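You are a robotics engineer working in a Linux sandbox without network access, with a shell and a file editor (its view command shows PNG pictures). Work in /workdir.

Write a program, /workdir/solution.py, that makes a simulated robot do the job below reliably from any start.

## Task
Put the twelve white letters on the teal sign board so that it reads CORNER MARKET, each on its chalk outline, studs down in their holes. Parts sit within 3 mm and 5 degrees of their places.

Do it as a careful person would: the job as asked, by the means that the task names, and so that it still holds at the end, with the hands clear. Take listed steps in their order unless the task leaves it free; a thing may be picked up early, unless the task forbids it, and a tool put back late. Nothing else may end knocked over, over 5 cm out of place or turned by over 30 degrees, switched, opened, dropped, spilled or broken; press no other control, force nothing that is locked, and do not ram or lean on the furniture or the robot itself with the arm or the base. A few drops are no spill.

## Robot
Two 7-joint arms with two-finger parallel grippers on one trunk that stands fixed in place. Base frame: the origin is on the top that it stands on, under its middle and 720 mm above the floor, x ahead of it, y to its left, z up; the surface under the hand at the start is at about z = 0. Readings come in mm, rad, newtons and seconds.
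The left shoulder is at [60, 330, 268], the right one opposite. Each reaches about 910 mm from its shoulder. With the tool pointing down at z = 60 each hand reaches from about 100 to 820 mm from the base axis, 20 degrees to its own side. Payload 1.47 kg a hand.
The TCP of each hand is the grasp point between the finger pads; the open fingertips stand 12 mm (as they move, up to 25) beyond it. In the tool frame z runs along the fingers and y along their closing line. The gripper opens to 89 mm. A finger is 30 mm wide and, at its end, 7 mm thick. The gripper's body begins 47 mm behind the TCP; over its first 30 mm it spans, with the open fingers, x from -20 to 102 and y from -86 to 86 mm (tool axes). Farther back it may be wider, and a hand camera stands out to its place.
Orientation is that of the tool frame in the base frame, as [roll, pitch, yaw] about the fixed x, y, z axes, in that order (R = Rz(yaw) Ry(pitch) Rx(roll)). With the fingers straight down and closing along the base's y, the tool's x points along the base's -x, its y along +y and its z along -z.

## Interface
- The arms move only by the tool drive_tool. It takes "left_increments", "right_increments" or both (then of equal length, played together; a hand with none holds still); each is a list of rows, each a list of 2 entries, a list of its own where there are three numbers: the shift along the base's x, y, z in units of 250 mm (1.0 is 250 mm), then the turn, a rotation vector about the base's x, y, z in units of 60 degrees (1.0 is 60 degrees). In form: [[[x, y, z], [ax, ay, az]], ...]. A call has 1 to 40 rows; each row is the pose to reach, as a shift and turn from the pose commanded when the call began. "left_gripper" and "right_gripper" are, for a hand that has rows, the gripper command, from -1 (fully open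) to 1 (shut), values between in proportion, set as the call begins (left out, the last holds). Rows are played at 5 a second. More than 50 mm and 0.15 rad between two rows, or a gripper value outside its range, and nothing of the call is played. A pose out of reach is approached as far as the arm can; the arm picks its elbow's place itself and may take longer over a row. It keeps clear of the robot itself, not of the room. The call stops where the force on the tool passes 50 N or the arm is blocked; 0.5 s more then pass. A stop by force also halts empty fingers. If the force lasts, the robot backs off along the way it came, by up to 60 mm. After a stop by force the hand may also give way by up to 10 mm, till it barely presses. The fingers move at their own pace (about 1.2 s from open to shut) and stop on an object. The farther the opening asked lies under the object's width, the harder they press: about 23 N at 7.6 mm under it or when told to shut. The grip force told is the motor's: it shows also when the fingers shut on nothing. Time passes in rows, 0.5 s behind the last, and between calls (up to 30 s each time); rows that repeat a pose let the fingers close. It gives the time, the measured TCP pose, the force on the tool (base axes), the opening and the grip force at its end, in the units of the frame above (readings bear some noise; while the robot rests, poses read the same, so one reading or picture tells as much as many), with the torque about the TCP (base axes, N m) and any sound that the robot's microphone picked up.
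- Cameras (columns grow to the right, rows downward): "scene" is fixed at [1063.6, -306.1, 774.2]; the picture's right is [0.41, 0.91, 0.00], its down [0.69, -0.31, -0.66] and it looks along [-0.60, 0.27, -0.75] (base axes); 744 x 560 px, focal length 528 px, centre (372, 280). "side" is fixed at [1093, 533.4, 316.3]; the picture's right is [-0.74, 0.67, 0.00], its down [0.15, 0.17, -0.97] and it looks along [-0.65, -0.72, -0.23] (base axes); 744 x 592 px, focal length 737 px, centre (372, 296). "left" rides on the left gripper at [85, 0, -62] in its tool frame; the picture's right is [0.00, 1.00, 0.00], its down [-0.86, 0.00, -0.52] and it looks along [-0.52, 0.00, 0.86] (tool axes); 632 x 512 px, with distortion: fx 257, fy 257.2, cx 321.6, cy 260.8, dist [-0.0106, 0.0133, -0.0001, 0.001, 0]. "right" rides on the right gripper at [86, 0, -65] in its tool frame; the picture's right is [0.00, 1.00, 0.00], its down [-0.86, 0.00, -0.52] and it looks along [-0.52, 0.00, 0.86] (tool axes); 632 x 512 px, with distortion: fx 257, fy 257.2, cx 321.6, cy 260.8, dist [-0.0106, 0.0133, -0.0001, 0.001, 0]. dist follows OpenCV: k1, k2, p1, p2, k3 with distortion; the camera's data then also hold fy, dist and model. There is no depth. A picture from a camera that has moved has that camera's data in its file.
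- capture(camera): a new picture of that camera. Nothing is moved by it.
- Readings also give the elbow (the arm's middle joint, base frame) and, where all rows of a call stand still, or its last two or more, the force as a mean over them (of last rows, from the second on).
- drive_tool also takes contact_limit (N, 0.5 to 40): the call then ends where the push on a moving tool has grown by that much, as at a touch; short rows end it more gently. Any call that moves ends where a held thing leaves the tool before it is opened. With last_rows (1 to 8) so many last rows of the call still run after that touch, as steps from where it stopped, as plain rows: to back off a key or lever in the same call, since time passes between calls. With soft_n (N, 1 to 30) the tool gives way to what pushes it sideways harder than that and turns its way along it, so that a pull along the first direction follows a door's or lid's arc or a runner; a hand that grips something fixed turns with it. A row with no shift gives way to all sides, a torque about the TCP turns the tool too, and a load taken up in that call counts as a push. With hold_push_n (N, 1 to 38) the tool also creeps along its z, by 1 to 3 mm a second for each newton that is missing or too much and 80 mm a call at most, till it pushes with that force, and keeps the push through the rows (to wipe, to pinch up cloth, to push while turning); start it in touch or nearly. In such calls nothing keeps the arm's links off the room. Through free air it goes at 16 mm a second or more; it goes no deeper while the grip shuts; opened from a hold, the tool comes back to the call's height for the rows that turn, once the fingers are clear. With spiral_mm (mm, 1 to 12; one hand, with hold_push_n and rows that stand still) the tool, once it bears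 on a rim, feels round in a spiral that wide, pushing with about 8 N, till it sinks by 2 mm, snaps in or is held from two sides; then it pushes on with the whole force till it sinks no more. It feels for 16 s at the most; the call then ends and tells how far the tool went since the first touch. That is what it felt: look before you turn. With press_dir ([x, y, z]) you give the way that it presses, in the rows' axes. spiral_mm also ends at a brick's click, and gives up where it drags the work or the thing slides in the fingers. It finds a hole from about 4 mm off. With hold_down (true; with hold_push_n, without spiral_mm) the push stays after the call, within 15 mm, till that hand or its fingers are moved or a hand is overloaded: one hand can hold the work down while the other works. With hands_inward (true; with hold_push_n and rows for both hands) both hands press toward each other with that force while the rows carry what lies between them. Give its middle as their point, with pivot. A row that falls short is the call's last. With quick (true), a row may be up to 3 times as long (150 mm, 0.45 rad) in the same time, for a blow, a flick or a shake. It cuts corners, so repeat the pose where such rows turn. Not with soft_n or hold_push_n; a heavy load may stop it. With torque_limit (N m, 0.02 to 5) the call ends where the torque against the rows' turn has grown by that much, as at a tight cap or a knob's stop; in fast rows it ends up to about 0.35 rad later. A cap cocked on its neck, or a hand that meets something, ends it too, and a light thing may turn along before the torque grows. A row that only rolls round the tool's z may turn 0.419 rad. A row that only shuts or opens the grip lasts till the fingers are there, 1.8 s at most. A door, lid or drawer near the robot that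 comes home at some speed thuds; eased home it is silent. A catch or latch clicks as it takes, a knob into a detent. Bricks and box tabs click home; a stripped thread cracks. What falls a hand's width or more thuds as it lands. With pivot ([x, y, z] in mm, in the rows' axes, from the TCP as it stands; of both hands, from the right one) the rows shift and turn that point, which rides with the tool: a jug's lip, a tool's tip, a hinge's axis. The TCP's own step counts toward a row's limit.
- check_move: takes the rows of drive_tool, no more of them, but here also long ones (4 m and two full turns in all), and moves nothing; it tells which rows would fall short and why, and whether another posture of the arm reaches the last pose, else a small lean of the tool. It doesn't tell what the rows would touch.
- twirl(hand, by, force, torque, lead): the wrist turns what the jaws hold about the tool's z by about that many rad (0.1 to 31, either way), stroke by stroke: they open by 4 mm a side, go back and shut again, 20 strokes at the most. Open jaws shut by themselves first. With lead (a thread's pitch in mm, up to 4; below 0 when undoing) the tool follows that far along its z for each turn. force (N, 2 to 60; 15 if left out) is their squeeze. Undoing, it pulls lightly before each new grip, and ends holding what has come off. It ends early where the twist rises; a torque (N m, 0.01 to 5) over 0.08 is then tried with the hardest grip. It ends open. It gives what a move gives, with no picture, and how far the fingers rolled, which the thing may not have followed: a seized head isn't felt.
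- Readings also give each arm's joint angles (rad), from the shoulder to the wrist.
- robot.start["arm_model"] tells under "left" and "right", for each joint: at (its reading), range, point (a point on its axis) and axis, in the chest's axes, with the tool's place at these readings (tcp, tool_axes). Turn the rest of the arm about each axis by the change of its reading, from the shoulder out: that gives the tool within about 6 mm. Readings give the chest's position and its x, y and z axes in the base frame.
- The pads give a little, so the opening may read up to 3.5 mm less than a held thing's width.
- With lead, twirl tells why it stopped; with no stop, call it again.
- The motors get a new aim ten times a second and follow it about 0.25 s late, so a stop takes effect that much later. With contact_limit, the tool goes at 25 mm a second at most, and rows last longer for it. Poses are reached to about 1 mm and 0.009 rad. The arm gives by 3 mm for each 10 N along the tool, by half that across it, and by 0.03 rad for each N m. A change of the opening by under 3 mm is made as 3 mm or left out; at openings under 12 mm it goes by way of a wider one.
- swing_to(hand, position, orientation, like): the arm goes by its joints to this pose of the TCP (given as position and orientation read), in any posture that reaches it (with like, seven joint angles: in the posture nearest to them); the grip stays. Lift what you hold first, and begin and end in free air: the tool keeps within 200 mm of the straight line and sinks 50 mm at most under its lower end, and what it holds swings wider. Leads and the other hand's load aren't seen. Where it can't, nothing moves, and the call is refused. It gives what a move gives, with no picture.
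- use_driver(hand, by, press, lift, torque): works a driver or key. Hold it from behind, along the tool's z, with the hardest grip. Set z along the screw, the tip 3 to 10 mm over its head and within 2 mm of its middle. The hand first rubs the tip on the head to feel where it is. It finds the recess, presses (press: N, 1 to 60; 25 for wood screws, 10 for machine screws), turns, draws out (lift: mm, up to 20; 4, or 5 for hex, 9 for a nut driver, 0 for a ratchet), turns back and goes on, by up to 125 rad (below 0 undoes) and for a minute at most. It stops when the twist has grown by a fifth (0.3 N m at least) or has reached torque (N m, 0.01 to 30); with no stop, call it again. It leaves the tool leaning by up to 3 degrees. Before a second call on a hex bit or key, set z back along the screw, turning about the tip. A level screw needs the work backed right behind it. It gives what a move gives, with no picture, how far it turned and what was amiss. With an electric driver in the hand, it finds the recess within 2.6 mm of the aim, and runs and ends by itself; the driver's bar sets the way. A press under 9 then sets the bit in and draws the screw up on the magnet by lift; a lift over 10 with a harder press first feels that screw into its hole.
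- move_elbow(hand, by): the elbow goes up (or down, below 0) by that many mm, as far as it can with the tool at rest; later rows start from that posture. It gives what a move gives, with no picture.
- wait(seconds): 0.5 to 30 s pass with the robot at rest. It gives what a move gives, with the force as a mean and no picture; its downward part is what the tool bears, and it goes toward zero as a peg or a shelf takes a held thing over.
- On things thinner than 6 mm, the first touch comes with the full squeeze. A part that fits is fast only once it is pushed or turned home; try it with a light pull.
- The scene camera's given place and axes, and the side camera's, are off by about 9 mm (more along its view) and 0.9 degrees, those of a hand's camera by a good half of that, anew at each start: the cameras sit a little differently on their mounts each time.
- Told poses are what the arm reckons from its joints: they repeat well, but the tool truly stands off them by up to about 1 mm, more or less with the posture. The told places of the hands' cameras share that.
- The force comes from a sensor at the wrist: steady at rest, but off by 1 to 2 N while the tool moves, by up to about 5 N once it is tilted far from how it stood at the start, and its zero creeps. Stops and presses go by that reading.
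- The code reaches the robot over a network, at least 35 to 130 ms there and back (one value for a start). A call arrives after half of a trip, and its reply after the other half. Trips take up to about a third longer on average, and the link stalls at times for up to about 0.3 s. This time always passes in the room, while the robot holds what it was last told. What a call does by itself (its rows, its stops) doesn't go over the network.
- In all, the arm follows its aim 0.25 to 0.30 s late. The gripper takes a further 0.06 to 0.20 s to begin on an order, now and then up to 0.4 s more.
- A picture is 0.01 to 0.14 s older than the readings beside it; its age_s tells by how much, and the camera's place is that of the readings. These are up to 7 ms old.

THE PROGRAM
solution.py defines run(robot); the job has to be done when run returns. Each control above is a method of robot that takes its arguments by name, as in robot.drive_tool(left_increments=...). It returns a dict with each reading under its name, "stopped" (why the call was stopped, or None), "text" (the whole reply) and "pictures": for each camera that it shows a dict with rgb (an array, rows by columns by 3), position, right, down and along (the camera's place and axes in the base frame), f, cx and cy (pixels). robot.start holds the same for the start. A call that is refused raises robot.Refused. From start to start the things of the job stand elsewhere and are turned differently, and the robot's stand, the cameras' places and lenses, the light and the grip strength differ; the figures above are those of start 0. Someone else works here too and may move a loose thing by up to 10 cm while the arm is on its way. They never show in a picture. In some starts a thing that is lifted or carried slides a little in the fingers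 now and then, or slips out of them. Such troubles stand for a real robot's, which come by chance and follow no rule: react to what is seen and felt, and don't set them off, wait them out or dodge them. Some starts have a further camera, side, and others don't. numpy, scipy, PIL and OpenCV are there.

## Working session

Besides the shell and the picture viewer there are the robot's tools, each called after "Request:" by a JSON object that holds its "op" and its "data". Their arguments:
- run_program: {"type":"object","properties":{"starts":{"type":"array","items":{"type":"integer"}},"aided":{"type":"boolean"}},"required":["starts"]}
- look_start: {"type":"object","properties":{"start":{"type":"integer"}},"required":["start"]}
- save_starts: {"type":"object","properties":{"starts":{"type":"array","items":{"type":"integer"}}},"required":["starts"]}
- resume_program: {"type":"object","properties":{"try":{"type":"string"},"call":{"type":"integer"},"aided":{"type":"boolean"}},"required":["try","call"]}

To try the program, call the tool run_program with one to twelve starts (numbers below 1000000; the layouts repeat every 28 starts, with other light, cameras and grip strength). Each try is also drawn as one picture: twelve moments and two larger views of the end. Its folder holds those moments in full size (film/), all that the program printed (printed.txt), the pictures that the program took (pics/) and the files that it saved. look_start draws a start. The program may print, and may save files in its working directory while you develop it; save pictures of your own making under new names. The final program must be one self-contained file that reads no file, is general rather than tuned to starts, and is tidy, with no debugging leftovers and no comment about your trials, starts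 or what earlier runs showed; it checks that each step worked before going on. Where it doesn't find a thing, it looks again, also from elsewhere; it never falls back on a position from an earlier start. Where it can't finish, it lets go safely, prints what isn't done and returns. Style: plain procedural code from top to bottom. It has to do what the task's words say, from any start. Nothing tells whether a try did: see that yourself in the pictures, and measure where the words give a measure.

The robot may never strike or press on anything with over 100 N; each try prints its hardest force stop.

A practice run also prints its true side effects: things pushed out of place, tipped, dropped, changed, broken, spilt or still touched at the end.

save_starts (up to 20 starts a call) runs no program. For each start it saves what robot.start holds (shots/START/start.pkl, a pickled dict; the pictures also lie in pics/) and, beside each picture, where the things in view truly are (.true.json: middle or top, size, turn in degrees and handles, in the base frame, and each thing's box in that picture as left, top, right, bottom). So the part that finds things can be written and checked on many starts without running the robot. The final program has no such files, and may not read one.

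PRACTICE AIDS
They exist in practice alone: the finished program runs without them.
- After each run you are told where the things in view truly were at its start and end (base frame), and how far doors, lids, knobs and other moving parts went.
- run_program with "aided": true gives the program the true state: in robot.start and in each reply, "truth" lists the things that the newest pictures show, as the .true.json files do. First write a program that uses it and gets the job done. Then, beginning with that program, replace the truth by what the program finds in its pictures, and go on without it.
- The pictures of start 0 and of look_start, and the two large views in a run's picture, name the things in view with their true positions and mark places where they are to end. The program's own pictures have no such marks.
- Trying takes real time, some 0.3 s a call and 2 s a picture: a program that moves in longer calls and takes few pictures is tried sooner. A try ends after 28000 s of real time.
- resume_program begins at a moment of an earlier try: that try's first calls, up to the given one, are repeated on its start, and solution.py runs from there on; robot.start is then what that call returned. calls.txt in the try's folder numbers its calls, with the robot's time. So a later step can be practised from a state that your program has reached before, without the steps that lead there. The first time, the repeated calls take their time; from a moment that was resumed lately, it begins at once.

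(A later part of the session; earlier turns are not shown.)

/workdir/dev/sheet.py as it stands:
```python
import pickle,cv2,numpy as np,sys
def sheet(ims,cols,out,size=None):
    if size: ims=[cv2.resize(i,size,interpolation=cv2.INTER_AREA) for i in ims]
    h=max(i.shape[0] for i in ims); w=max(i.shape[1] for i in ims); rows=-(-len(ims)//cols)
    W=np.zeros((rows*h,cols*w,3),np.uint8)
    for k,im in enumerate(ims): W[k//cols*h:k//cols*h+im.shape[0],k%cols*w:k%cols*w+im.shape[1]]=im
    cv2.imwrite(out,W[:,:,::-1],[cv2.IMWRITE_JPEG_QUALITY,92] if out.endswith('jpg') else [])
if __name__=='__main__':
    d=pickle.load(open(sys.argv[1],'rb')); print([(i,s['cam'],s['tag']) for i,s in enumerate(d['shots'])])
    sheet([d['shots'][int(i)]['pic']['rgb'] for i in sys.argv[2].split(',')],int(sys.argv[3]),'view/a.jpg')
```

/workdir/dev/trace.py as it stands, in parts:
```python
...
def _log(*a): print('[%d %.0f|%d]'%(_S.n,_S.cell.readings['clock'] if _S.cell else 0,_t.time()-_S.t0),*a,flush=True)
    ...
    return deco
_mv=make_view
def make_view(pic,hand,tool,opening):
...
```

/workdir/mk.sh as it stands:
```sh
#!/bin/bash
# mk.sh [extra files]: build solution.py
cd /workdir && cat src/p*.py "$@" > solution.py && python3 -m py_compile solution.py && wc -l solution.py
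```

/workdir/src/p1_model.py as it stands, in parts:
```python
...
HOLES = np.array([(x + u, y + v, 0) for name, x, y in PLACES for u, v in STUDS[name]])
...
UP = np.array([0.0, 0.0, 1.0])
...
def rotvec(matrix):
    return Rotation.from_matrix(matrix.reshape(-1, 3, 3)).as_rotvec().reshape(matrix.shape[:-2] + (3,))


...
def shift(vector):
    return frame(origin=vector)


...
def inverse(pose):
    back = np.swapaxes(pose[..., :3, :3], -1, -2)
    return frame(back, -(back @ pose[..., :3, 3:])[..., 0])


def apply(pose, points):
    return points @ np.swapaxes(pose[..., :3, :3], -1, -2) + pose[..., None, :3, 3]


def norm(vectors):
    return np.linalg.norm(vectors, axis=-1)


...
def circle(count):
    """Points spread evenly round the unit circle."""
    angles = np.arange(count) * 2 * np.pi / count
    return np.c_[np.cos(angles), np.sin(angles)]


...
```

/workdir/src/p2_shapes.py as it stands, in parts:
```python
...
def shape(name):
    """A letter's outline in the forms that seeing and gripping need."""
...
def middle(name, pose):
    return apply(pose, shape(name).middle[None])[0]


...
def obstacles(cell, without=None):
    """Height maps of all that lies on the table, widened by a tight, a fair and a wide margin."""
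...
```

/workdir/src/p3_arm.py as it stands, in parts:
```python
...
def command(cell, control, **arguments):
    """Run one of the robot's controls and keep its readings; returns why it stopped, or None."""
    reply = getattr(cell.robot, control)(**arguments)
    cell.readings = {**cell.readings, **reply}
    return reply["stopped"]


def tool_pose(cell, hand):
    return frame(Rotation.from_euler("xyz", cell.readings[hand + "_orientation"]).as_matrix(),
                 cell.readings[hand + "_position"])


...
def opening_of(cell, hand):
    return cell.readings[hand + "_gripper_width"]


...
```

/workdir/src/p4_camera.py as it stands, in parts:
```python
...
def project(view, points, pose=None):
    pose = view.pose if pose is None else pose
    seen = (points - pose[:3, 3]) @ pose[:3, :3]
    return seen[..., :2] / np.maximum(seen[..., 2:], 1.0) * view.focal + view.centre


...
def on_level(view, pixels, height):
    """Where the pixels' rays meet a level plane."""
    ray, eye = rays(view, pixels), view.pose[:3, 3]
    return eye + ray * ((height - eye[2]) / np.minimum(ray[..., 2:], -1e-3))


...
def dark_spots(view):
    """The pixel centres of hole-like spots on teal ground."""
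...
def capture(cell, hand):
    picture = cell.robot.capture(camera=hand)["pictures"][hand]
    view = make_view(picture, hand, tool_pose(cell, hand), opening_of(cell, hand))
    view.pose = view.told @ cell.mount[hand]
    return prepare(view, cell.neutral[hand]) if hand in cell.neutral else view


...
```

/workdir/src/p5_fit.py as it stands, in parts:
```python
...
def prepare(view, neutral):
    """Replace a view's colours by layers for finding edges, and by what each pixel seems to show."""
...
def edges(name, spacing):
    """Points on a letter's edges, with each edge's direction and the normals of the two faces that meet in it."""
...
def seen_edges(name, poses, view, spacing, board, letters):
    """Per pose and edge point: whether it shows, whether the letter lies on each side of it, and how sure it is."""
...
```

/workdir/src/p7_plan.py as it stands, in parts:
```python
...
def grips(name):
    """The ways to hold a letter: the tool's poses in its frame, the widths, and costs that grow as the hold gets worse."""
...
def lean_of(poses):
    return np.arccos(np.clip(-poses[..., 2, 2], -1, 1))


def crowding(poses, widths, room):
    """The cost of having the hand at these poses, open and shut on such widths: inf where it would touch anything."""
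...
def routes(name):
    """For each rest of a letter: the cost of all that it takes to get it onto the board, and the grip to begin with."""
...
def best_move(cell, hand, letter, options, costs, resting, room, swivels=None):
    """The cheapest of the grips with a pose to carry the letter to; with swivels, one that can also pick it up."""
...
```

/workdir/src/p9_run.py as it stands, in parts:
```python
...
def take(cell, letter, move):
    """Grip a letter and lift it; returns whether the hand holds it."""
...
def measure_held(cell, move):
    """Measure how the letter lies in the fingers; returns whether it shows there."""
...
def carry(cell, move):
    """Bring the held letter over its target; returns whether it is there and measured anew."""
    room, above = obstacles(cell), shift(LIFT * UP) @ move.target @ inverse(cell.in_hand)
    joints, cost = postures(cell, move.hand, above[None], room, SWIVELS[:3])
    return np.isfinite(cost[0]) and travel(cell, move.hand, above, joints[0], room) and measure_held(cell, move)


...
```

```bash
cd /workdir && cut -c1-230 runs/009_start0/printed.txt | head -150
```

```text
[30 94|78] cal left [455.1  35.5  26.4] yaw 0.04 mount [  0.5   6.4 -15. ] [ 0.1 -0.   0.4] neutral 0.03
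[30 94|78] cal right [455.   35.6  25.4] yaw 0.04 mount [ 2.7 -0.5  7.1] [ 0.1 -0.2 -0.8] neutral 0.15
[30 94|99] rescan [455.   35.5] inf n 12 gone [] new ['O(349,-151,13 y-175 t0)137/0.73', 'R(810,132,14 y-169 t19)137/0.70', 'E(508,-292,13 y-160 t22)138/0.67', 'R(537,-202,30 y-180 t1)81/0.54', 'A(451,-202,30 y-90 t0)55/0.51', 'E(
[30 94|106] TAKE K(707,-281,14 y169 t17) lean 7 right w37 c3.2 -> 9 lean 15
[31 126|123]   track K 1 [-0.6  0.3  0.2] [ 1.1  2.5 -1. ] 246/0.86
[31 131|126]    drive True off [ 0.1 -0.2 -0.2] F [ 0.   0.2 -0.3] w 37.7 None
[32 132|129]   held True [-4.3 -2.6  1.8] [  4.9 -10.1  -0.4] 159/0.65 w 37.7
[32 132|129]   replan right w37 c4.4 -> [ 25.3 166.5] lean 9
[32 135|132]   REFUSED it found no way there; nothing moved
[32 135|132]   swing FAILED
[32 135|132]   travel FAILED
[32 135|132]   carry FAILED
[33 138|135]   held True [ 0.1 -0.2 -0.8] [ 0.   0.4 -0.2] 161/0.65 w 37.7
[33 144|142]    drive False off [ 0.4 -0.2  4.5] F [ 0.4 -0.1 -0.2] w 37.7 stopped in row 7 (right hand):
[34 146|144]   track K 1 [7.6 1.1 0.5] [-1.5 -1.5  0.1] 245/0.91
[34 146|144]   deliver FAILED
[38 157|153]   recheck N(789,-227,15 y152 t20) None -> N(789,-227,14 y-28 t20)
[38 157|154] rescan [ 713.1 -279.9] 110 n 12 gone [] new [] doubts []
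[38 157|160] TAKE R(537,-202,30 y-180 t1) lean 16 right w56 c0.5 -> 2 lean 15
[39 167|167]   track R 1 [ 0.2 -0.1 -0. ] [-0.2 -0.4  0.2] 113/0.69
[39 174|174]    drive True off [0.1 0.2 0.7] F [-0.2  0.1  0.2] w 56.0 None
[40 175|178]   held True [-0.2  0.5  0.2] [ 0.1 -0.1 -0.2] 72/0.57 w 56.0
[41 178|181]   held True [-0.2 -0.1  0.2] [ 0.1 -0.2  0. ] 114/0.67 w 56.0
[41 183|189]    drive False off [-0.1  0.1  8.6] F [-0.5  0.3 -0.4] w 56.0 stopped in row 6 (right hand):
[41 196|249]   stop: drive_tool stopped in row 1 (right hand): it sank and bears again, or is held from two sides; the commanded pose is now the measured one | clock: 196.0 left_position: [362.2, 536.7, 392.4] left_orientation: [3
[41 196|249]    drive False off [-1.3 -1.5 -7.6] F [0.6 0.3 0.4] w 56.0 stopped in row 1 (right hand):
[42 199|254]   track R 1 [-0.6 -1.   0.2] [-0.2  0.1  0.2] 190/0.84
[42 199|260] TAKE C(451,-114,29 y-180 t0) lean 0 right w56 c0.8 -> 0 lean 0
[43 206|266]   track C 1 [0.7 0.1 0.8] [ 0.2 -0.6 -0.1] 133/0.64
[43 212|275]    drive True off [-0.2  0.5  0.6] F [ 0.4  0.2 -0.1] w 55.1 None
[44 214|279]   held True [-0.7  0.1  0.3] [-0.1 -0.8  0.1] 113/0.60 w 55.1
[45 216|282]   held True [-0.  -0.   0.4] [0.2 0.1 0.4] 130/0.60 w 55.1
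[45 221|291]    drive False off [-0.7 -0.7  8.6] F [ 0.2 -0.3 -0.4] w 55.1 stopped in row 6 (right hand):
[45 224|304]   stop: drive_tool stopped in row 1 (right hand): it sank and bears again, or is held from two sides; the commanded pose is now the measured one | clock: 223.7 left_position: [362.2, 536.7, 392.4] left_orientation: [3
[45 224|304]    drive False off [-0.3 -0.4 -6.6] F [ 0.1 -0.1  0.6] w 55.1 stopped in row 1 (right hand):
[46 228|311]   track C 1 [-0.5 -1.1  0.5] [ 0.1 -0.1 -0.3] 210/0.76
[46 228|319] TAKE M(623,-114,30 y-180 t0) lean 0 right w56 c0.6 -> 6 lean 0
[47 238|325]   track M 1 [-0.1 -0.  -1. ] [ 0.1  0.4 -0.1] 165/0.70
[47 244|333]    drive True off [-0.2 -0.   0.2] F [0.2 0.5 2.3] w 56.0 None
[48 246|337]   held True [0.3 0.6 0.1] [ 0.   0.1 -0.2] 145/0.67 w 56.0
[49 247|340]   held True [-0.3 -0.2 -0.1] [-0.2 -0.2 -0.2] 157/0.68 w 56.0
[49 252|348]    drive False off [-0.8 -0.1  9.1] F [-0.4 -0.1  0. ] w 56.0 stopped in row 6 (right hand):
[49 254|363]   stop: drive_tool stopped in row 1 (right hand): it sank and bears again, or is held from two sides; the commanded pose is now the measured one | clock: 254.4 left_position: [361.9, 537.1, 392.2] left_orientation: [3
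[49 254|363]    drive False off [-0.3 -0.2 -7.4] F [0.2 0.1 0.5] w 56.0 stopped in row 1 (right hand):
[50 258|367]   track M 1 [-0.7 -0.8  0.4] [ 0.1  0.2 -0.3] 282/0.87
[50 258|371] TAKE E(640,173,13 y129 t21) lean 10 left w56 c0.7 -> 10 lean 15
[51 269|380]   track E 1 [0.2 0.1 0.4] [ 0.5  0.1 -0.3] 92/0.60
[51 276|384]    drive True off [ 0.3 -0.   0.5] F [ 0.   0.1 -0.2] w 56.0 None
[52 277|387]   held True [-1.   0.3  0.4] [-0.3 -0.1  0.2] 58/0.49 w 56.0
[53 280|391]   held True [ 0.2 -0.4 -0.2] [ 0.4 -0.8  0.2] 186/0.80 w 56.0
[53 285|401]    drive False off [-0.4  0.1  8.6] F [-0.4 -0.2  0.4] w 56.0 stopped in row 6 (left hand): 
[53 294|473]   stop: drive_tool stopped in row 1 (left hand): the force on the tool passed its limit at 62 N (the readings are from after the stop); the commanded pose is now the measured one | clock: 293.5 left_position: [362.2, 
[53 294|473]    drive False off [-1.   1.2 -9. ] F [-0.3  0.4  2.9] w 56.0 stopped in row 1 (left hand): 
[54 296|479]   track E 1 [-0.8  0.6 -0.4] [ 0.1 -0.6  0.1] 173/0.80
[54 296|485] TAKE A(451,-202,30 y-90 t0) lean 0 left w56 c0.6 -> 7 lean 0
[55 305|491]   track A 1 [-0.2  0.2 -0. ] [ 0.2  0.2 -0.4] 95/0.60
[55 310|499]    drive True off [0.4 0.5 0.5] F [0.1 0.2 0.1] w 56.0 None
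[56 312|503]   held True [-0.6  0.5  0.2] [-0.7 -0.4 -0.3] 92/0.60 w 56.0
[57 315|508]   held True [0.8 1.1 0.1] [-0.2 -0.2 -0.2] 98/0.62 w 56.0
[57 319|518]    drive False off [ 0.8  0.5 11.9] F [-0.4  0.5  0.7] w 56.0 stopped in row 5 (left hand): 
[57 325|556]   stop: drive_tool stopped in row 1 (left hand): it sank and bears again, or is held from two sides; the commanded pose is now the measured one | clock: 324.9 left_position: [518.4, 77.5, 49.8] left_orientation: [-3.1
[57 325|556]    drive False off [ -2.6  -0.3 -10.8] F [-0.2  0.6  1.1] w 56.0 stopped in row 1 (left hand): 
[58 328|560]   track A 1 [-1.4  0.4  0.2] [ 0.4  0.1 -0.1] 187/0.83
[58 328|566] TAKE O(349,-151,13 y-175 t0) lean 0 left w56 c0.5 -> 1 lean 0
[59 335|570]   track O 1 [ 0.2 -0.3  1.2] [-0.1  0.1  0.5] 136/0.71
[59 340|574]    drive True off [0.2 0.4 0.1] F [0.3 0.1 0.2] w 55.7 None
[60 342|577]   held True [-0.1  0.4  0.2] [ 0.4 -0.2  0.7] 68/0.57 w 55.7
[61 344|579]   held True [-0.2 -0.  -0.1] [ 0.2 -0.5  0.8] 104/0.66 w 55.7
[61 350|587]    drive False off [ 0.5  0.1 11.8] F [-0.1  0.4  0.7] w 55.7 stopped in row 6 (left hand): 
[61 356|631]   stop: drive_tool stopped in row 1 (left hand): it sank and bears again, or is held from two sides; the commanded pose is now the measured one | clock: 356.4 left_position: [520.6, -4.3, 49.6] left_orientation: [-3.1
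[61 356|631]    drive False off [ -2.2   0.2 -10.4] F [-0.1  0.8  1.1] w 55.7 stopped in row 1 (left hand): 
[62 359|636]   track O 1 [-0.7  0.5  0.7] [ 0.  -0.3  0.1] 209/0.83
[62 359|636] TAKE E(508,-292,13 y-160 t22) lean 20 right w32 c1.2 -> 4 lean 15
[63 365|640]   track E 1 [-0.3  0.8 -0.2] [ 0.3 -0.2  0. ] 85/0.65
[63 370|644]    drive True off [-0.6 -0.2 -0.4] F [-0.1  0.5  0.8] w 31.6 None
[64 371|646]   held True [-0.3  0.3  0.7] [ 0.2 -0.1 -0.1] 60/0.52 w 31.6
[65 373|649]   held True [ 0.3  0.4 -0.1] [-0.1 -0.   0. ] 85/0.61 w 31.6
[65 378|656]    drive False off [ 0.2 -0.4 10.7] F [ 0.4  0.4 -0.4] w 31.6 stopped in row 5 (right hand):
[65 396|828]   stop: drive_tool None | clock: 395.7 left_position: [362.7, 536.5, 392.8] left_orientation: [2.96, -0.227, 1.281] left_wrist_force: [-0.4, -0.1, 0.7] left_mean force: [-0.3, -0.25, 0.87] left_ft_torque: [0.02, -0.03
[65 396|828]    drive False off [ -1.5   3.5 -10.3] F [3.6 0.5 6. ] w 31.6 None
[66 399|841]   track E 1 [-0.7  1.2 -0.2] [ 0.2 -0.6 -0.1] 142/0.79
[66 399|842] TAKE R(251,-155,13 y-92 t0) lean 0 right w56 c0.9 -> 5 lean 0
[67 405|847]   track R 1 [ 0.4  0.6 -0.1] [ 0.1 -0.6  0.2] 121/0.71
[67 410|851]    drive True off [-0.1 -0.1 -0.4] F [0.3 0.5 0.4] w 56.0 None
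[68 412|853]   held True [-0.8  0.2  0.3] [0.2 0.2 0. ] 81/0.58 w 56.0
[68 412|853]   replan right w56 c0.2 -> 8 lean 0
[69 415|858]   held True [0.5 0.5 0.2] [-0.  -0.2 -0.2] 109/0.61 w 56.0
[69 420|874]    drive False off [-0.4  0.3  1.6] F [-0.5  0.7  0.1] w 56.0 stopped in row 8 (right hand):
[70 422|879]   track R 1 [-0.2  0.9  0.2] [-0.1  0.3 -0. ] 183/0.81
[70 422|879] TAKE R(810,132,14 y-169 t19) lean 17 left w56 c1.9 -> 5 lean 30
[71 429|884]   track R 1 [ 0.5 -0.3  1. ] [-0.5 -0.5  0.4] 181/0.85
[71 435|888]    drive True off [ 0.  -0.  -0.1] F [0.5 0.4 0.5] w 56.0 None
[72 437|891]   held True [-2.   1.1  0.8] [-0.3 -4.  -0.8] 194/0.80 w 56.0
[73 440|896]   held True [ 2.3 -0.3 -0.5] [0.2 3.9 0.3] 185/0.75 w 56.0
[73 444|907]    drive False off [-0.1  0.1  9. ] F [-0.4  0.5  1. ] w 56.0 stopped in row 6 (left hand): 
[73 462|1066]   stop: drive_tool None | clock: 462.2 left_position: [322.2, -3.5, 53.6] left_orientation: [3.131, -0.546, 0.002] left_wrist_force: [3.8, -7.9, 8.3] left_mean force: [-0.08, -0.11, 8.47] left_ft_torque: [-0.03, 0.11
[73 462|1066]    drive False off [-0.4  1.3 -9.7] F [ 3.8 -7.9  8.3] w 56.0 None
[74 465|1079]   track R 1 [-0.   0.9 -0.4] [-0.  -2.7 -0.2] 145/0.69
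[74 465|1083] TAKE T(339,-257,11 y-58 t16) lean 17 right w14 c0.9 -> 11 lean 15
[75 476|1091]   track T 1 [-0.1 -0.2  0.2] [0.4 0.3 0.1] 72/0.67
[75 481|1095]    drive True off [-0.1 -0.  -0.5] F [ 0.4  0.5 -0.6] w 13.6 None
[76 483|1097]   held True [-0.7 -0.6  0.1] [ 0.2 -0.3  0.3] 46/0.67 w 13.6
[77 487|1103]   held True [-0.9  0.7  0.4] [-0.  -0.3  0.1] 32/0.56 w 13.6
[77 493|1121]    drive False off [-0.3  0.1  1.8] F [1.1 0.3 0.4] w 13.6 stopped in row 8 (right hand):
[78 495|1127]   track T 1 [-0.   2.1  0.6] [0.3 0.1 0.3] 114/0.72
[78 495|1133] TAKE N(789,-227,14 y-28 t20) lean 15 right w56 c1.7 -> 3 lean 30
[79 505|1139]   track N 1 [ 2.7  1.  -1.9] [-2.1 -4.8 -0.3] 201/0.86
[79 510|1143]    drive True off [-0.1 -0.6 -0.1] F [ 1.1  0.  -0.6] w 56.0 None
[80 512|1145]   held True [-0.3 -0.7 -1.1] [-0.3  0.3 -0.4] 137/0.71 w 56.0
[81 515|1150]   held True [0.2 0.9 0.6] [-0.1 -0.1 -0.1] 144/0.71 w 56.0
[81 520|1169]    drive True off [0.2 0.6 1.8] F [0.  2.3 1.3] w 56.0 None
[82 524|1179]   track N 1 [-0.3  0.1 -0.2] [ 0.1 -0.3 -0.1] 153/0.83
[82 524|1180] TAKE K(714,-279,13 y168 t17) lean 25 right w44 c6.3 -> [ 424.2 -321.2] lean 24
[83 528|1183]   track K 1 [ 0.8 -0.5  0.8] [-0.  -1.8  0. ] 226/0.87
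[83 533|1187]    drive True off [-0.1 -0.3 -0. ] F [ 0.2  0.6 -0.7] w 45.2 None
[84 535|1189]   held True [0.  0.8 0.5] [ 0.3 -1.  -1.2] 243/0.90 w 45.2
[85 538|1193]   held True [ 0.2 -1.3  1. ] [1.9 0.3 1.4] 171/0.77 w 45.2
[85 543|1198]    drive False off [-0.2  0.5  4.9] F [0.3 0.9 0.3] w 45.2 stopped in row 7 (right hand):
[86 546|1200]   track K 1 [ 0.1  1.5 -0.4] [3.5 0.4 0.5] 188/0.77
[86 546|1200] TAKE K(235,233,13 y-91 t15) lean 15 right w56 c1.0 -> 9 lean 0
[86 549|1203]   REFUSED it found no way there; nothing moved
[86 549|1203]   swing FAILED
[86 549|1203]   travel FAILED
[86 549|1203]   take FAILED
[90 559|1211] rescan [235.6 232.3] 110 n 12 gone [] new [] doubts []
[90 559|1212] TAKE K(235,232,13 y-91 t17) lean 17 right w56 c1.2 -> 9 lean 0
[90 562|1214]   REFUSED it found no way there; nothing moved
[90 562|1214]   swing FAILED
[90 562|1214]   travel FAILED
[90 562|1214]   take FAILED
[94 572|1222] rescan [235.3 231.2] 110 n 12 gone [] new [] doubts []
[94 572|1223] TAKE K(235,232,13 y-91 t18) lean 18 right w56 c1.8 -> 9 lean 0
[94 574|1224]   REFUSED it found no way there; nothing moved
[94 574|1224]   swing FAILED
[94 574|1224]   travel FAILED
[94 574|1224]   take FAILED
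[95 578|1227]   REFUSED it found no way there; nothing moved
[95 578|1227]   swing FAILED
[95 578|1227]   travel FAILED
[98 585|1234] rescan [235.3 231.1] 110 n 12 gone [] new [] doubts []
[98 585|1234] TAKE K(235,232,13 y-91 t17) lean 18 right w56 c1.8 -> 9 lean 30
[99 590|1237]   track K 1 [-0.1 -0.3  0.3] [-0.6 -0.7  0.2] 208/0.81
[99 595|1241]    drive True off [-0.2  0.2 -0.1] F [ 0.8  0.1 -1. ] w 56.0 None
[100 596|1243]   held True [-3.7 -0.   0.4] [-0.6 -7.1 -0.6] 175/0.69 w 56.0
[101 601|1248]   held True [ 3.6  0.3 -0.7] [0.9 7.6 0.9] 200/0.81 w 56.0
[101 605|1257]    drive False off [-0.5  0.1  9.1] F [ 0.5 -0.8 -1.1] w 56.0 stopped in row 6 (right hand):
[101 608|1280]   stop: drive_tool stopped in row 1 (right hand): it sank and bears again, or is held from two sides; the commanded pose is now the measured one | clock: 608.1 left_position: [362.9, 537.0, 392.5] left_orientation: 
[101 608|1280]    drive False off [-0.7 -0.6 -7.6] F [ 0.8 -0.3 -0.4] w 56.0 stopped in row 1 (right hand):
[102 611|1285]   track K 1 [-1.2 -0.6 -0.2] [-1.2  1.2 -0.2] 138/0.67
[106 621|1294]   track O 3 [-1.2 -0.1 -1.5] [-0.4  0.3 -0. ] 114/0.75
```

View /workdir/runs/009_start0/film.png

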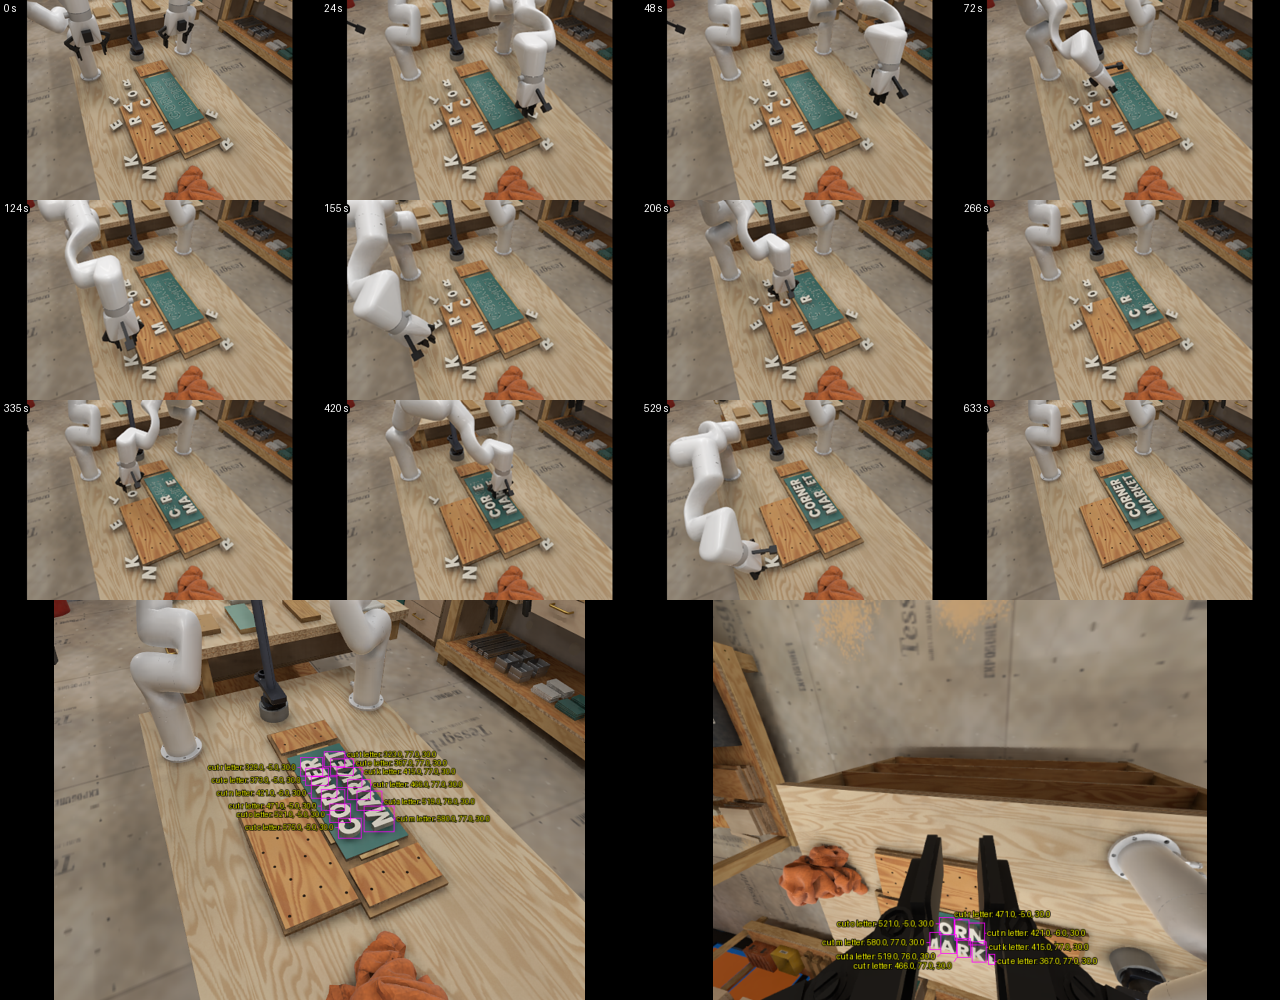

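```bash
cd /workdir && cat >> dev/lib.py <<'EOF'
def load_recs(run):
    D=pickle.load(open(f'/workdir/runs/{run}/recs.pkl','rb')); out=[]
    for r in D['recs']:
        v=SimpleNamespace(**r); v.raw=cv2.imdecode(r['png'],1); v.rgb=v.raw.astype(np.float32); v.inside=np.unpackbits(r['inside']).reshape(v.raw.shape[:2]).astype(bool)
        v.letters=[SimpleNamespace(name=n,pose=p,place=k) for n,p,k in r['letters']]; out.append(v)
    return D,out
def overlay(v,name,poses,board,half=50,size=384):
    q=project(v,middle(name,poses[0])); half=half*257/norm(v.pose[:3,3]-middle(name,poses[0])); zoom=size/2/half
    M=np.array([[zoom,0,size/2-zoom*q[0]],[0,zoom,size/2-zoom*q[1]]]); im=cv2.warpAffine(v.raw,M,(size,size),flags=cv2.INTER_CUBIC)
    for pose,col in zip(poses,[(255,0,0),(0,90,255),(0,200,0)]):
        s=seen_edges(name,pose[None],v,3.,board,[]); P=edges(name,3.)[0][s.shows[0]]
        for p in project(v,apply(pose,P))@M[:,:2].T+M[:,2]: cv2.circle(im,tuple((p*16).astype(int)),12,col,-1,cv2.LINE_AA,4)
    cv2.putText(im,'%s %d'%(v.tag,v.no),(4,16),0,.5,(255,255,0),1)
    return im
def d6(a,b): return '%s %s'%(a[:3,3]-b[:3,3],np.degrees(rotvec(a[:3,:3]@b[:3,:3].T)))
EOF
cat > dev/a1.py <<'EOF'
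exec(open('/workdir/dev/lib.py').read())
D,R=load_recs(sys.argv[1])
for v in R:
    B=D['boards'][v.hand]
    if v.place is None or norm(v.fit[:2,3]-B[:2,3])>150 or v.fit[1,3]<-40: continue
    sp=dark_spots(v); H=apply(B,HOLES); P=on_level(v,sp,B[2,3]); d=norm(P[:,None]-H); ok=d.min(1)<3.5
    e=(P-H[d.argmin(1)])[ok]; dist=norm(P[ok]-v.fit[:3,3]*[1,1,0]-[0,0,26]); near=dist<90
    ih=inverse(v.tool)@v.fit
    print(v.no,v.tag,v.hand[0],v.name,'camdir',v.tool[:3,0].round(1),'n',ok.sum(),near.sum(),'near',e[near].mean(0)[:2] if near.any() else '', 'all',e.mean(0)[:2],'sd',e.std(0)[:2],
      ('track',(v.fit-v.start)[:3,3]) if v.tag=='track' else ('inhand',ih[:3,3]))
EOF
python3 dev/a1.py 009_start0 2>/dev/null
```

```text
40 held r R camdir [ 1.  -0.  -0.3] n 13 8 near [-0.05  0.15] all [-0.05  0.23] sd [0.19 0.15] ('inhand', array([-2.56,  0.69, 31.45]))
41 track r R camdir [ 1.  -0.  -0.2] n 16 6 near [-0.57 -0.55] all [-0.71 -0.49] sd [0.37 0.13] ('track', array([-0.63, -0.97,  0.23]))
44 held r C camdir [1. 0. 0.] n 10 3 near [-0.62 -0.92] all [-0.83 -0.84] sd [0.39 0.11] ('inhand', array([-0.48,  0.71, 28.4 ]))
45 track r C camdir [ 1. -0.  0.] n 13 4 near [-0.84 -0.86] all [-1.06 -0.53] sd [0.46 0.67] ('track', array([-0.54, -1.14,  0.46]))
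48 held r M camdir [ 1.  0. -0.] n 7 1 near [-0.41 -0.54] all [-0.86 -0.62] sd [0.53 0.15] ('inhand', array([ 0.18,  0.24, 27.27]))
49 track r M camdir [ 1. -0.  0.] n 12 1 near [-0.97 -0.77] all [-1.11 -0.54] sd [0.95 0.61] ('track', array([-0.73, -0.79,  0.36]))
52 held l E camdir [1.  0.  0.3] n 14 6 near [-0.4  -0.23] all [-0.38 -0.28] sd [0.09 0.12] ('inhand', array([-3.29,  0.18, 27.52]))
53 track l E camdir [ 1.  -0.   0.3] n 11 6 near [-0.65  0.58] all [-0.63  0.54] sd [0.06 0.09] ('track', array([-0.82,  0.63, -0.35]))
56 held l A camdir [ 1. -0.  0.] n 7 3 near [-0.8   0.49] all [-1.03  0.48] sd [0.45 0.05] ('inhand', array([-0.39,  1.14, 24.34]))
57 track l A camdir [1. 0. 0.] n 8 3 near [-1.19  0.58] all [-1.44  0.52] sd [0.33 0.2 ] ('track', array([-1.35,  0.41,  0.16]))
60 held l O camdir [1. 0. 0.] n 8 2 near [-0.99  0.59] all [-1.32  0.6 ] sd [0.42 0.25] ('inhand', array([-0.54,  0.79, 23.84]))
61 track l O camdir [1. 0. 0.] n 5 0 near  all [-1.26  0.67] sd [0.29 0.09] ('track', array([-0.67,  0.48,  0.66]))
64 held r E camdir [ 0.  -1.  -0.3] n 10 8 near [-1.05  0.53] all [-1.03  0.53] sd [0.11 0.16] ('inhand', array([-6.72,  0.29, 33.31]))
65 track r E camdir [-0.  -1.  -0.2] n 7 5 near [-0.94  0.73] all [-0.83  0.75] sd [0.42 0.24] ('track', array([-0.7 ,  1.17, -0.24]))
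68 held r R camdir [ 1. -0. -0.] n 5 3 near [-0.73  0.69] all [-0.74  0.66] sd [0.04 0.11] ('inhand', array([-4.64,  0.93, 27.27]))
69 track r R camdir [ 1. -0. -0.] n 3 1 near [-0.64  0.98] all [-0.48  0.95] sd [0.13 0.04] ('track', array([-0.2 ,  0.93,  0.19]))
72 held l R camdir [ 0.8 -0.   0.6] n 5 1 near [-0.41  0.77] all [-0.46  0.74] sd [0.03 0.03] ('inhand', array([-8.57,  0.8 , 29.58]))
73 track l R camdir [0.9 0.  0.5] n 6 2 near [-0.54  0.76] all [-0.47  0.69] sd [0.1  0.09] ('track', array([-0.04,  0.9 , -0.36]))
76 held r T camdir [-0.   1.  -0.3] n 6 3 near [-0.46  1.13] all [-0.58  1.25] sd [0.17 0.43] ('inhand', array([-3.91,  0.25, 33.56]))
77 track r T camdir [-0.   1.  -0.2] n 4 1 near [-0.32  1.05] all [-0.35  1.41] sd [0.29 0.5 ] ('track', array([-0.04,  2.09,  0.63]))
80 held r N camdir [-0.9  0.  -0.5] n 4 2 near [-1.27  0.92] all [-0.59  0.98] sd [0.87 0.16] ('inhand', array([ 9.15,  0.74, 28.8 ]))
81 track r N camdir [-0.9  0.  -0.5] n 2 1 near [-1.37  0.17] all [ 1.06 -0.03] sd [2.42 0.2 ] ('track', array([-0.25,  0.11, -0.24]))
100 held r K camdir [ 0.8 -0.   0.6] n 0 0 near  all [nan nan] sd [nan nan] ('inhand', array([-9.09,  0.5 , 29.03]))
101 track r K camdir [ 0.9 -0.   0.5] n 0 0 near  all [nan nan] sd [nan nan] ('track', array([-1.25, -0.59, -0.18]))
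```

```bash
cd /workdir && cat > dev/a2.py <<'EOF'
exec(open('/workdir/dev/lib.py').read())
D,R=load_recs(sys.argv[1]); ims=[]
for n in map(int,sys.argv[2].split(',')):
    for v in R:
        if v.no==n:
            prepare(v,D['neutral'][v.hand]); ims.append(overlay(v,v.name,[v.fit]+([v.start] if len(sys.argv)>3 else []),D['boards'][v.hand]))
sheet(ims,4,'view/a.jpg')
EOF
python3 dev/a2.py 009_start0 31,39,40,51,71,72,99,100
```

```text
(no output)
```

View /workdir/view/a.jpg

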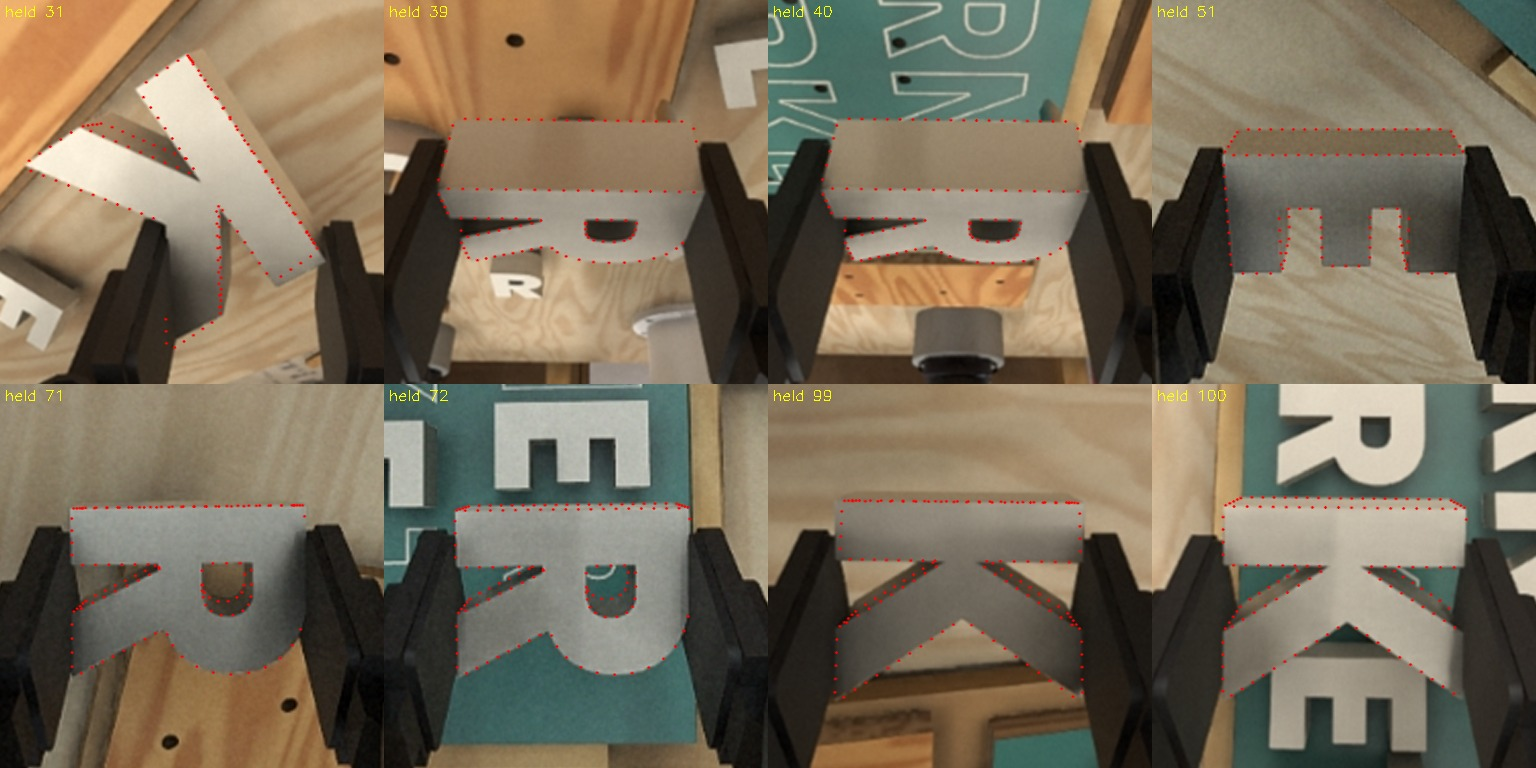

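```bash
cd /workdir && cat > dev/exp1.py <<'EOF'
def holes_off(cell,hand):
    pic=cell.robot.capture(camera=hand)['pictures'][hand]; v=_mv(pic,hand,tool_pose(cell,hand),opening_of(cell,hand)); v.pose=v.told@cell.mount[hand]
    B=cell.boards[hand]; sp=dark_spots(v); H=apply(B,HOLES); P=on_level(v,sp,B[2,3]); d=norm(P[:,None]-H); ok=d.min(1)<3.5
    return np.median((P-H[d.argmin(1)])[ok],0)[:2]
def set_letters(cell):
    np.set_printoptions(precision=2)
    l=next(l for l in cell.letters if l.name=='R' and l.pose[2,3]>20)
    op=grips('R'); c=op.costs+crowding(l.pose@op.poses,op.widths,obstacles(cell,l))+1e3*(lean_of(op.poses)>.01)
    c[c>100]=np.inf
    m=best_move(cell,'right',l,op,c,routes('R').resting,obstacles(cell,l),(0.,))
    assert take(cell,l,m) and measure_held(cell,m) and carry(cell,m)
    h=m.hand; T=m.target; _log('inhand',cell.in_hand[:3,3],'holes',holes_off(cell,h),'toolx',cell.aim[h][:3,0])
    def go(dx,dy,z,step,**k):
        p=shift((dx,dy,z))@T@inverse(cell.in_hand); r=_drive(cell,h,p,step,**k); return r
    def where(): return (tool_pose(cell,h)@cell.in_hand-T)[:3,3]
    def F(): return np.array(cell.readings[h+'_wrist_force'])
    for dx,dy in ((0,0),(0,.5),(0,-.5),(0,1),(0,-1),(.5,0),(-.5,0),(1,0),(-1,0),(0,1.6),(1.6,0)):
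        go(dx,dy,25,15); go(dx,dy,14,5); a=where(); go(dx,dy,-2,2,contact_limit=3); b=where(); f=F()
        _drive(cell,h,shift(25*UP)@cell.aim[h],10)
        _log('probe',dx,dy,'at',a,'stop',b,f,'holes',holes_off(cell,h))
    for name,k in (('plain',dict(contact_limit=15)),('soft',dict(soft_n=1.5,contact_limit=15)),('soft1',dict(soft_n=1)),('push',dict(hold_push_n=8,soft_n=1.5))):
        for dx,dy in ((0,1.2),(-1.2,0),(.9,-.9)):
            go(dx,dy,25,15); go(dx,dy,14,5); a=where(); t0=_t.time(); c0=cell.readings['clock']
            try:
                if name=='push':
                    go(dx,dy,-2,2,contact_limit=3)
                    command(cell,'drive_tool',right_increments=[[[0,0,0],[0,0,0]]]*10,**k); cell.aim[h]=tool_pose(cell,h)
                else: go(dx,dy,-1,1.5,**k)
            except cell.robot.Refused as e: continue
            b=where(); f=F(); st=cell.readings['stopped']; dt=_t.time()-t0,cell.readings['clock']-c0
            cell.aim[h]=tool_pose(cell,h); _drive(cell,h,shift(25*UP)@cell.aim[h],10)
            _log(name,dx,dy,'at',a,'stop',b,f,np.round(dt),st and st[:90],'holes',holes_off(cell,h))
    measure_held(cell,m)
EOF
sed -i 's/^_mv=make_view/_mv=make_view; _drive=drive/' dev/trace.py && ./mk.sh dev/trace.py dev/exp1.py
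```

```text
1654 solution.py
```

Request:
{"op": "run_program", "data": {"starts": [0], "aided": true}}

```text
start 0: the program ran to its end; ended at 268 s after 195 calls; force stops 0; side effects: sign r3 is still touched; picture: runs/010_start0/film.png
truly, at the start (base frame, mm): cut c letter middle [451.0, -113.0, 30.0], turned 180.0 degrees; cut o letter middle [349.0, -150.0, 14.0], turned -175.0 degrees; cut r letter middle [537.0, -201.0, 30.0], turned -180.0 degrees; cut n letter middle [789.0, -227.0, 15.0], turned -28.0 degrees; cut e letter middle [508.0, -291.0, 13.0], turned -160.0 degrees; cut r letter middle [811.0, 132.0, 14.0], turned -169.0 degrees; cut m letter middle [623.0, -113.0, 30.0], turned 180.0 degrees; cut a letter middle [451.0, -201.0, 30.0], turned -90.0 degrees; cut r letter middle [251.0, -154.0, 14.0], turned -92.0 degrees; cut k letter middle [707.0, -280.0, 14.0], turned 168.0 degrees; cut e letter middle [640.0, 173.0, 13.0], turned 129.0 degrees; cut t letter middle [339.0, -257.0, 12.0], turned -58.0 degrees; sign board middle [455.0, 36.0, 20.0], turned 180.0 degrees; sign jig board middle [455.0, -54.0, 13.0], turned 180.0 degrees
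truly, at the end (base frame, mm): cut c letter middle [451.0, -113.0, 30.0], turned 180.0 degrees; cut o letter middle [349.0, -150.0, 14.0], turned -175.0 degrees; cut r letter middle [366.0, -536.0, 371.0], turned 105.0 degrees; cut n letter middle [789.0, -227.0, 15.0], turned -28.0 degrees; cut e letter middle [508.0, -291.0, 13.0], turned -160.0 degrees; cut r letter middle [811.0, 132.0, 14.0], turned -169.0 degrees; cut m letter middle [623.0, -113.0, 30.0], turned 180.0 degrees; cut a letter middle [451.0, -201.0, 30.0], turned -90.0 degrees; cut r letter middle [251.0, -154.0, 14.0], turned -92.0 degrees; cut k letter middle [707.0, -280.0, 14.0], turned 168.0 degrees; cut e letter middle [640.0, 173.0, 13.0], turned 129.0 degrees; cut t letter middle [339.0, -257.0, 12.0], turned -58.0 degrees
 -1.2 0 at [-0.79  0.41 13.28] stop [-1.09  0.23 -0.21] [ 0.1 -0.6  2.4] [9. 3.] None holes [-0.65  0.46]
[33 205|306] plain 0.9 -0.9 at [ 0.54 -0.86 12.62] stop [ 0.3  -0.16 -0.29] [-2.7 -1.   4.7] [9. 3.] None holes [0.25 0.18]
[33 211|321] soft 0 1.2 at [ 0.26  1.04 11.8 ] stop [ 0.08  0.54 -0.3 ] [-1.1 -1.7  4.6] [8. 3.] None holes [0.35 0.5 ]
[33 217|336] soft -1.2 0 at [-1.49  0.78 10.59] stop [-1.02  0.34 -0.4 ] [-0.5 -1.2  6.5] [9. 3.] None holes [-0.69  0.44]
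[33 223|356] soft 0.9 -0.9 at [ 0.81 -0.72 10.39] stop [ 0.04 -0.81 -0.22] [-3.4 -0.9  9. ] [12.  3.] None holes [ 0.24 -0.69]
[33 229|376] soft1 0 1.2 at [ 0.05  0.93 13.8 ] stop [0.87 1.8  9.4 ] [-0.8 -0.8 14.5] [11.  3.] None holes [-0.07 -0.63]
[33 235|392] soft1 -1.2 0 at [-1.7   0.09 13.21] stop [-1.06 -0.11 -0.52] [ 0.  -1.3  2.7] [9. 3.] None holes [-0.55 -0.42]
[33 241|408] soft1 0.9 -0.9 at [ 1.21 -0.91 13.39] stop [2.31 0.34 8.79] [-2.2 -2.2 16.3] [9. 3.] None holes [-0.53 -0.64]
[33 248|427]   stop: drive_tool None | clock: 248.0 left_position: [362.4, 536.9, 392.3] left_orientation: [3.082, -0.288, 0.792] left_wrist_force: [-0.6, -0.1, 0.7] left_mean force: [-0.42, -0.07, 0.65] left_ft_torque: [-0.01, -0.07, -0.01] left_gripper_width: 19.7 left_finger_force: 0.0 left_joint angles: [-0.578, -0.602, -0.017, 2.203
[33 249|432] push 0 1.2 at [-0.72  0.84 13.8 ] stop [-0.29  0.1  -1.05] [ 0.4 -0.2  5.5] [16.  5.] None holes [-0.23 -0.29]
[33 257|460]   stop: drive_tool None | clock: 256.7 left_position: [362.4, 536.9, 392.3] left_orientation: [3.082, -0.288, 0.792] left_wrist_force: [-0.4, 0.0, 0.7] left_mean force: [-0.36, -0.08, 0.64] left_ft_torque: [-0.02, -0.03, -0.01] left_gripper_width: 19.7 left_finger_force: 0.1 left_joint angles: [-0.578, -0.602, -0.017, 2.203,
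[33 258|465] push -1.2 0 at [-1.41  0.26 13.27] stop [-0.43 -0.3  -1.25] [-0.1  0.6  7.3] [24.  5.] None holes [-0.12 -0.28]
[33 264|481]   stop: drive_tool None | clock: 264.4 left_position: [362.4, 536.9, 392.3] left_orientation: [3.082, -0.288, 0.792] left_wrist_force: [-0.3, 0.2, 0.6] left_mean force: [-0.31, -0.05, 0.63] left_ft_torque: [-0.03, -0.04, -0.02] left_gripper_width: 19.7 left_finger_force: 0.1 left_joint angles: [-0.578, -0.602, -0.017, 2.203,
[33 266|484] push 0.9 -0.9 at [ 1.05 -0.77 14.36] stop [2.64 0.09 8.63] [0.5 1.  7. ] [14.  4.] None holes [-0.24 -0.4 ]
[34 266|485]   held True [ 0.19  0.01 -1.19] [-0.37 -1.74  0.06] 160/0.79 w 56.0
Not done: these letters aren't set: C O R N E R M A R K E T
```

```bash
cd /workdir && grep -v "stop:" runs/010_start0/printed.txt | tail -n +4 | cut -c1-200 | head -24; python3 - <<'EOF'
s=open('/workdir/runs/010_start0/calls.txt').read().splitlines()
print(len(s)); print('\n'.join(l[:220] for l in s[70:84]))
EOF
```

```text
[30 91|98] TAKE R(537,-201,30 y-180 t1) lean 1 right w56 c0.5 -> 2 lean 0
[31 117|114]   track R 1 [ 0.48 -0.1  -0.06] [-0.27 -0.49  0.2 ] 118/0.70
[31 123|121]    drive True off [0.45 0.33 0.31] F [ 0.2 -0.4  0.2] w 56.0 None
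[32 124|125]   held True [-0.43  0.24  0.42] [ 0.19 -0.35 -0.52] 70/0.55 w 56.0
[33 126|128]   held True [-0.11  0.1  -0.14] [-0.08 -0.04 -0.15] 137/0.72 w 56.0
[33 126|128] inhand [-5.57  0.68 27.69] holes [ 0.02 -0.22] toolx [ 1.   -0.    0.01]
[33 132|138] probe 0 0 at [-0.3  -0.16 13.71] stop [-0.    0.04  6.71] [-0.1 -0.1  0.2] holes [-0.11  0.26]
[33 137|151] probe 0 0.5 at [-0.02  0.29 13.69] stop [0.08 0.04 0.19] [ 0.2 -0.1  0.5] holes [0.27 0.29]
[33 143|164] probe 0 -0.5 at [-0.51  0.09 14.11] stop [-0.31  0.09 -0.39] [0.4 0.1 0.4] holes [0.26 0.09]
[33 148|175] probe 0 1 at [-0.09  1.05 14.25] stop [0.05 0.35 6.76] [ 0.  -0.4 -0.1] holes [0.41 0.12]
[33 154|186] probe 0 -1 at [ 0.04 -0.56 14.12] stop [ 0.24 -0.36  7.02] [ 0.2  0.  -0.4] holes [0.19 0.03]
[33 160|200] probe 0.5 0 at [-0.14  0.04 13.  ] stop [0.06 0.24 0.3 ] [ 0.  -0.2  0.3] holes [0.31 0.17]
[33 166|215] probe -0.5 0 at [-0.46  0.1  13.09] stop [-0.36 -0.14 -0.01] [0.2 0.4 0.6] holes [-0.1   0.15]
[33 171|226] probe 1 0 at [ 0.85 -0.11 13.6 ] stop [0.25 0.19 7.  ] [-0.3  0.  -0.3] holes [0.05 0.27]
[33 177|240] probe -1 0 at [-0.36 -0.42 14.12] stop [-0.06 -0.02 -0.08] [0.3 0.1 0.5] holes [-0.02  0.18]
[33 182|252] probe 0 1.6 at [-0.52  1.42 13.36] stop [-0.12  0.72  7.86] [ 0.  -0.4 -0.1] holes [0.28 0.32]
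[33 187|261] probe 1.6 0 at [ 1.56  0.44 14.1 ] stop [1.86 0.94 9.8 ] [0.5 0.  0. ] holes [0.04 0.21]
[33 193|275] plain 0 1.2 at [-0.46  0.94 13.92] stop [-0.2   0.49 -0.19] [ 0.7 -0.5  0.9] [7. 3.] None holes [0.22 0.84]
[33 199|291] plain -1.2 0 at [-0.79  0.41 13.28] stop [-1.09  0.23 -0.21] [ 0.1 -0.6  2.4] [9. 3.] None holes [-0.65  0.46]
[33 205|306] plain 0.9 -0.9 at [ 0.54 -0.86 12.62] stop [ 0.3  -0.16 -0.29] [-2.7 -1.   4.7] [9. 3.] None holes [0.25 0.18]
[33 211|321] soft 0 1.2 at [ 0.26  1.04 11.8 ] stop [ 0.08  0.54 -0.3 ] [-1.1 -1.7  4.6] [8. 3.] None holes [0.35 0.5 ]
[33 217|336] soft -1.2 0 at [-1.49  0.78 10.59] stop [-1.02  0.34 -0.4 ] [-0.5 -1.2  6.5] [9. 3.] None holes [-0.69  0.44]
[33 223|356] soft 0.9 -0.9 at [ 0.81 -0.72 10.39] stop [ 0.04 -0.81 -0.22] [-3.4 -0.9  9. ] [12.  3.] None holes [ 0.24 -0.69]
[33 229|376] soft1 0 1.2 at [ 0.05  0.93 13.8 ] stop [0.87 1.8  9.4 ] [-0.8 -0.8 14.5] [11.  3.] None holes [-0.07 -0.63]
195
71 124.4 s drive_tool
72 124.5 s capture
73 125.9 s swing_to
74 126.0 s capture
75 126.1 s capture
76 127.4 s drive_tool
77 128.6 s drive_tool
78 130.3 s drive_tool
79 131.6 s drive_tool
80 131.6 s capture
81 132.5 s drive_tool
82 133.7 s drive_tool
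83 136.2 s drive_tool
84 137.4 s drive_tool
```

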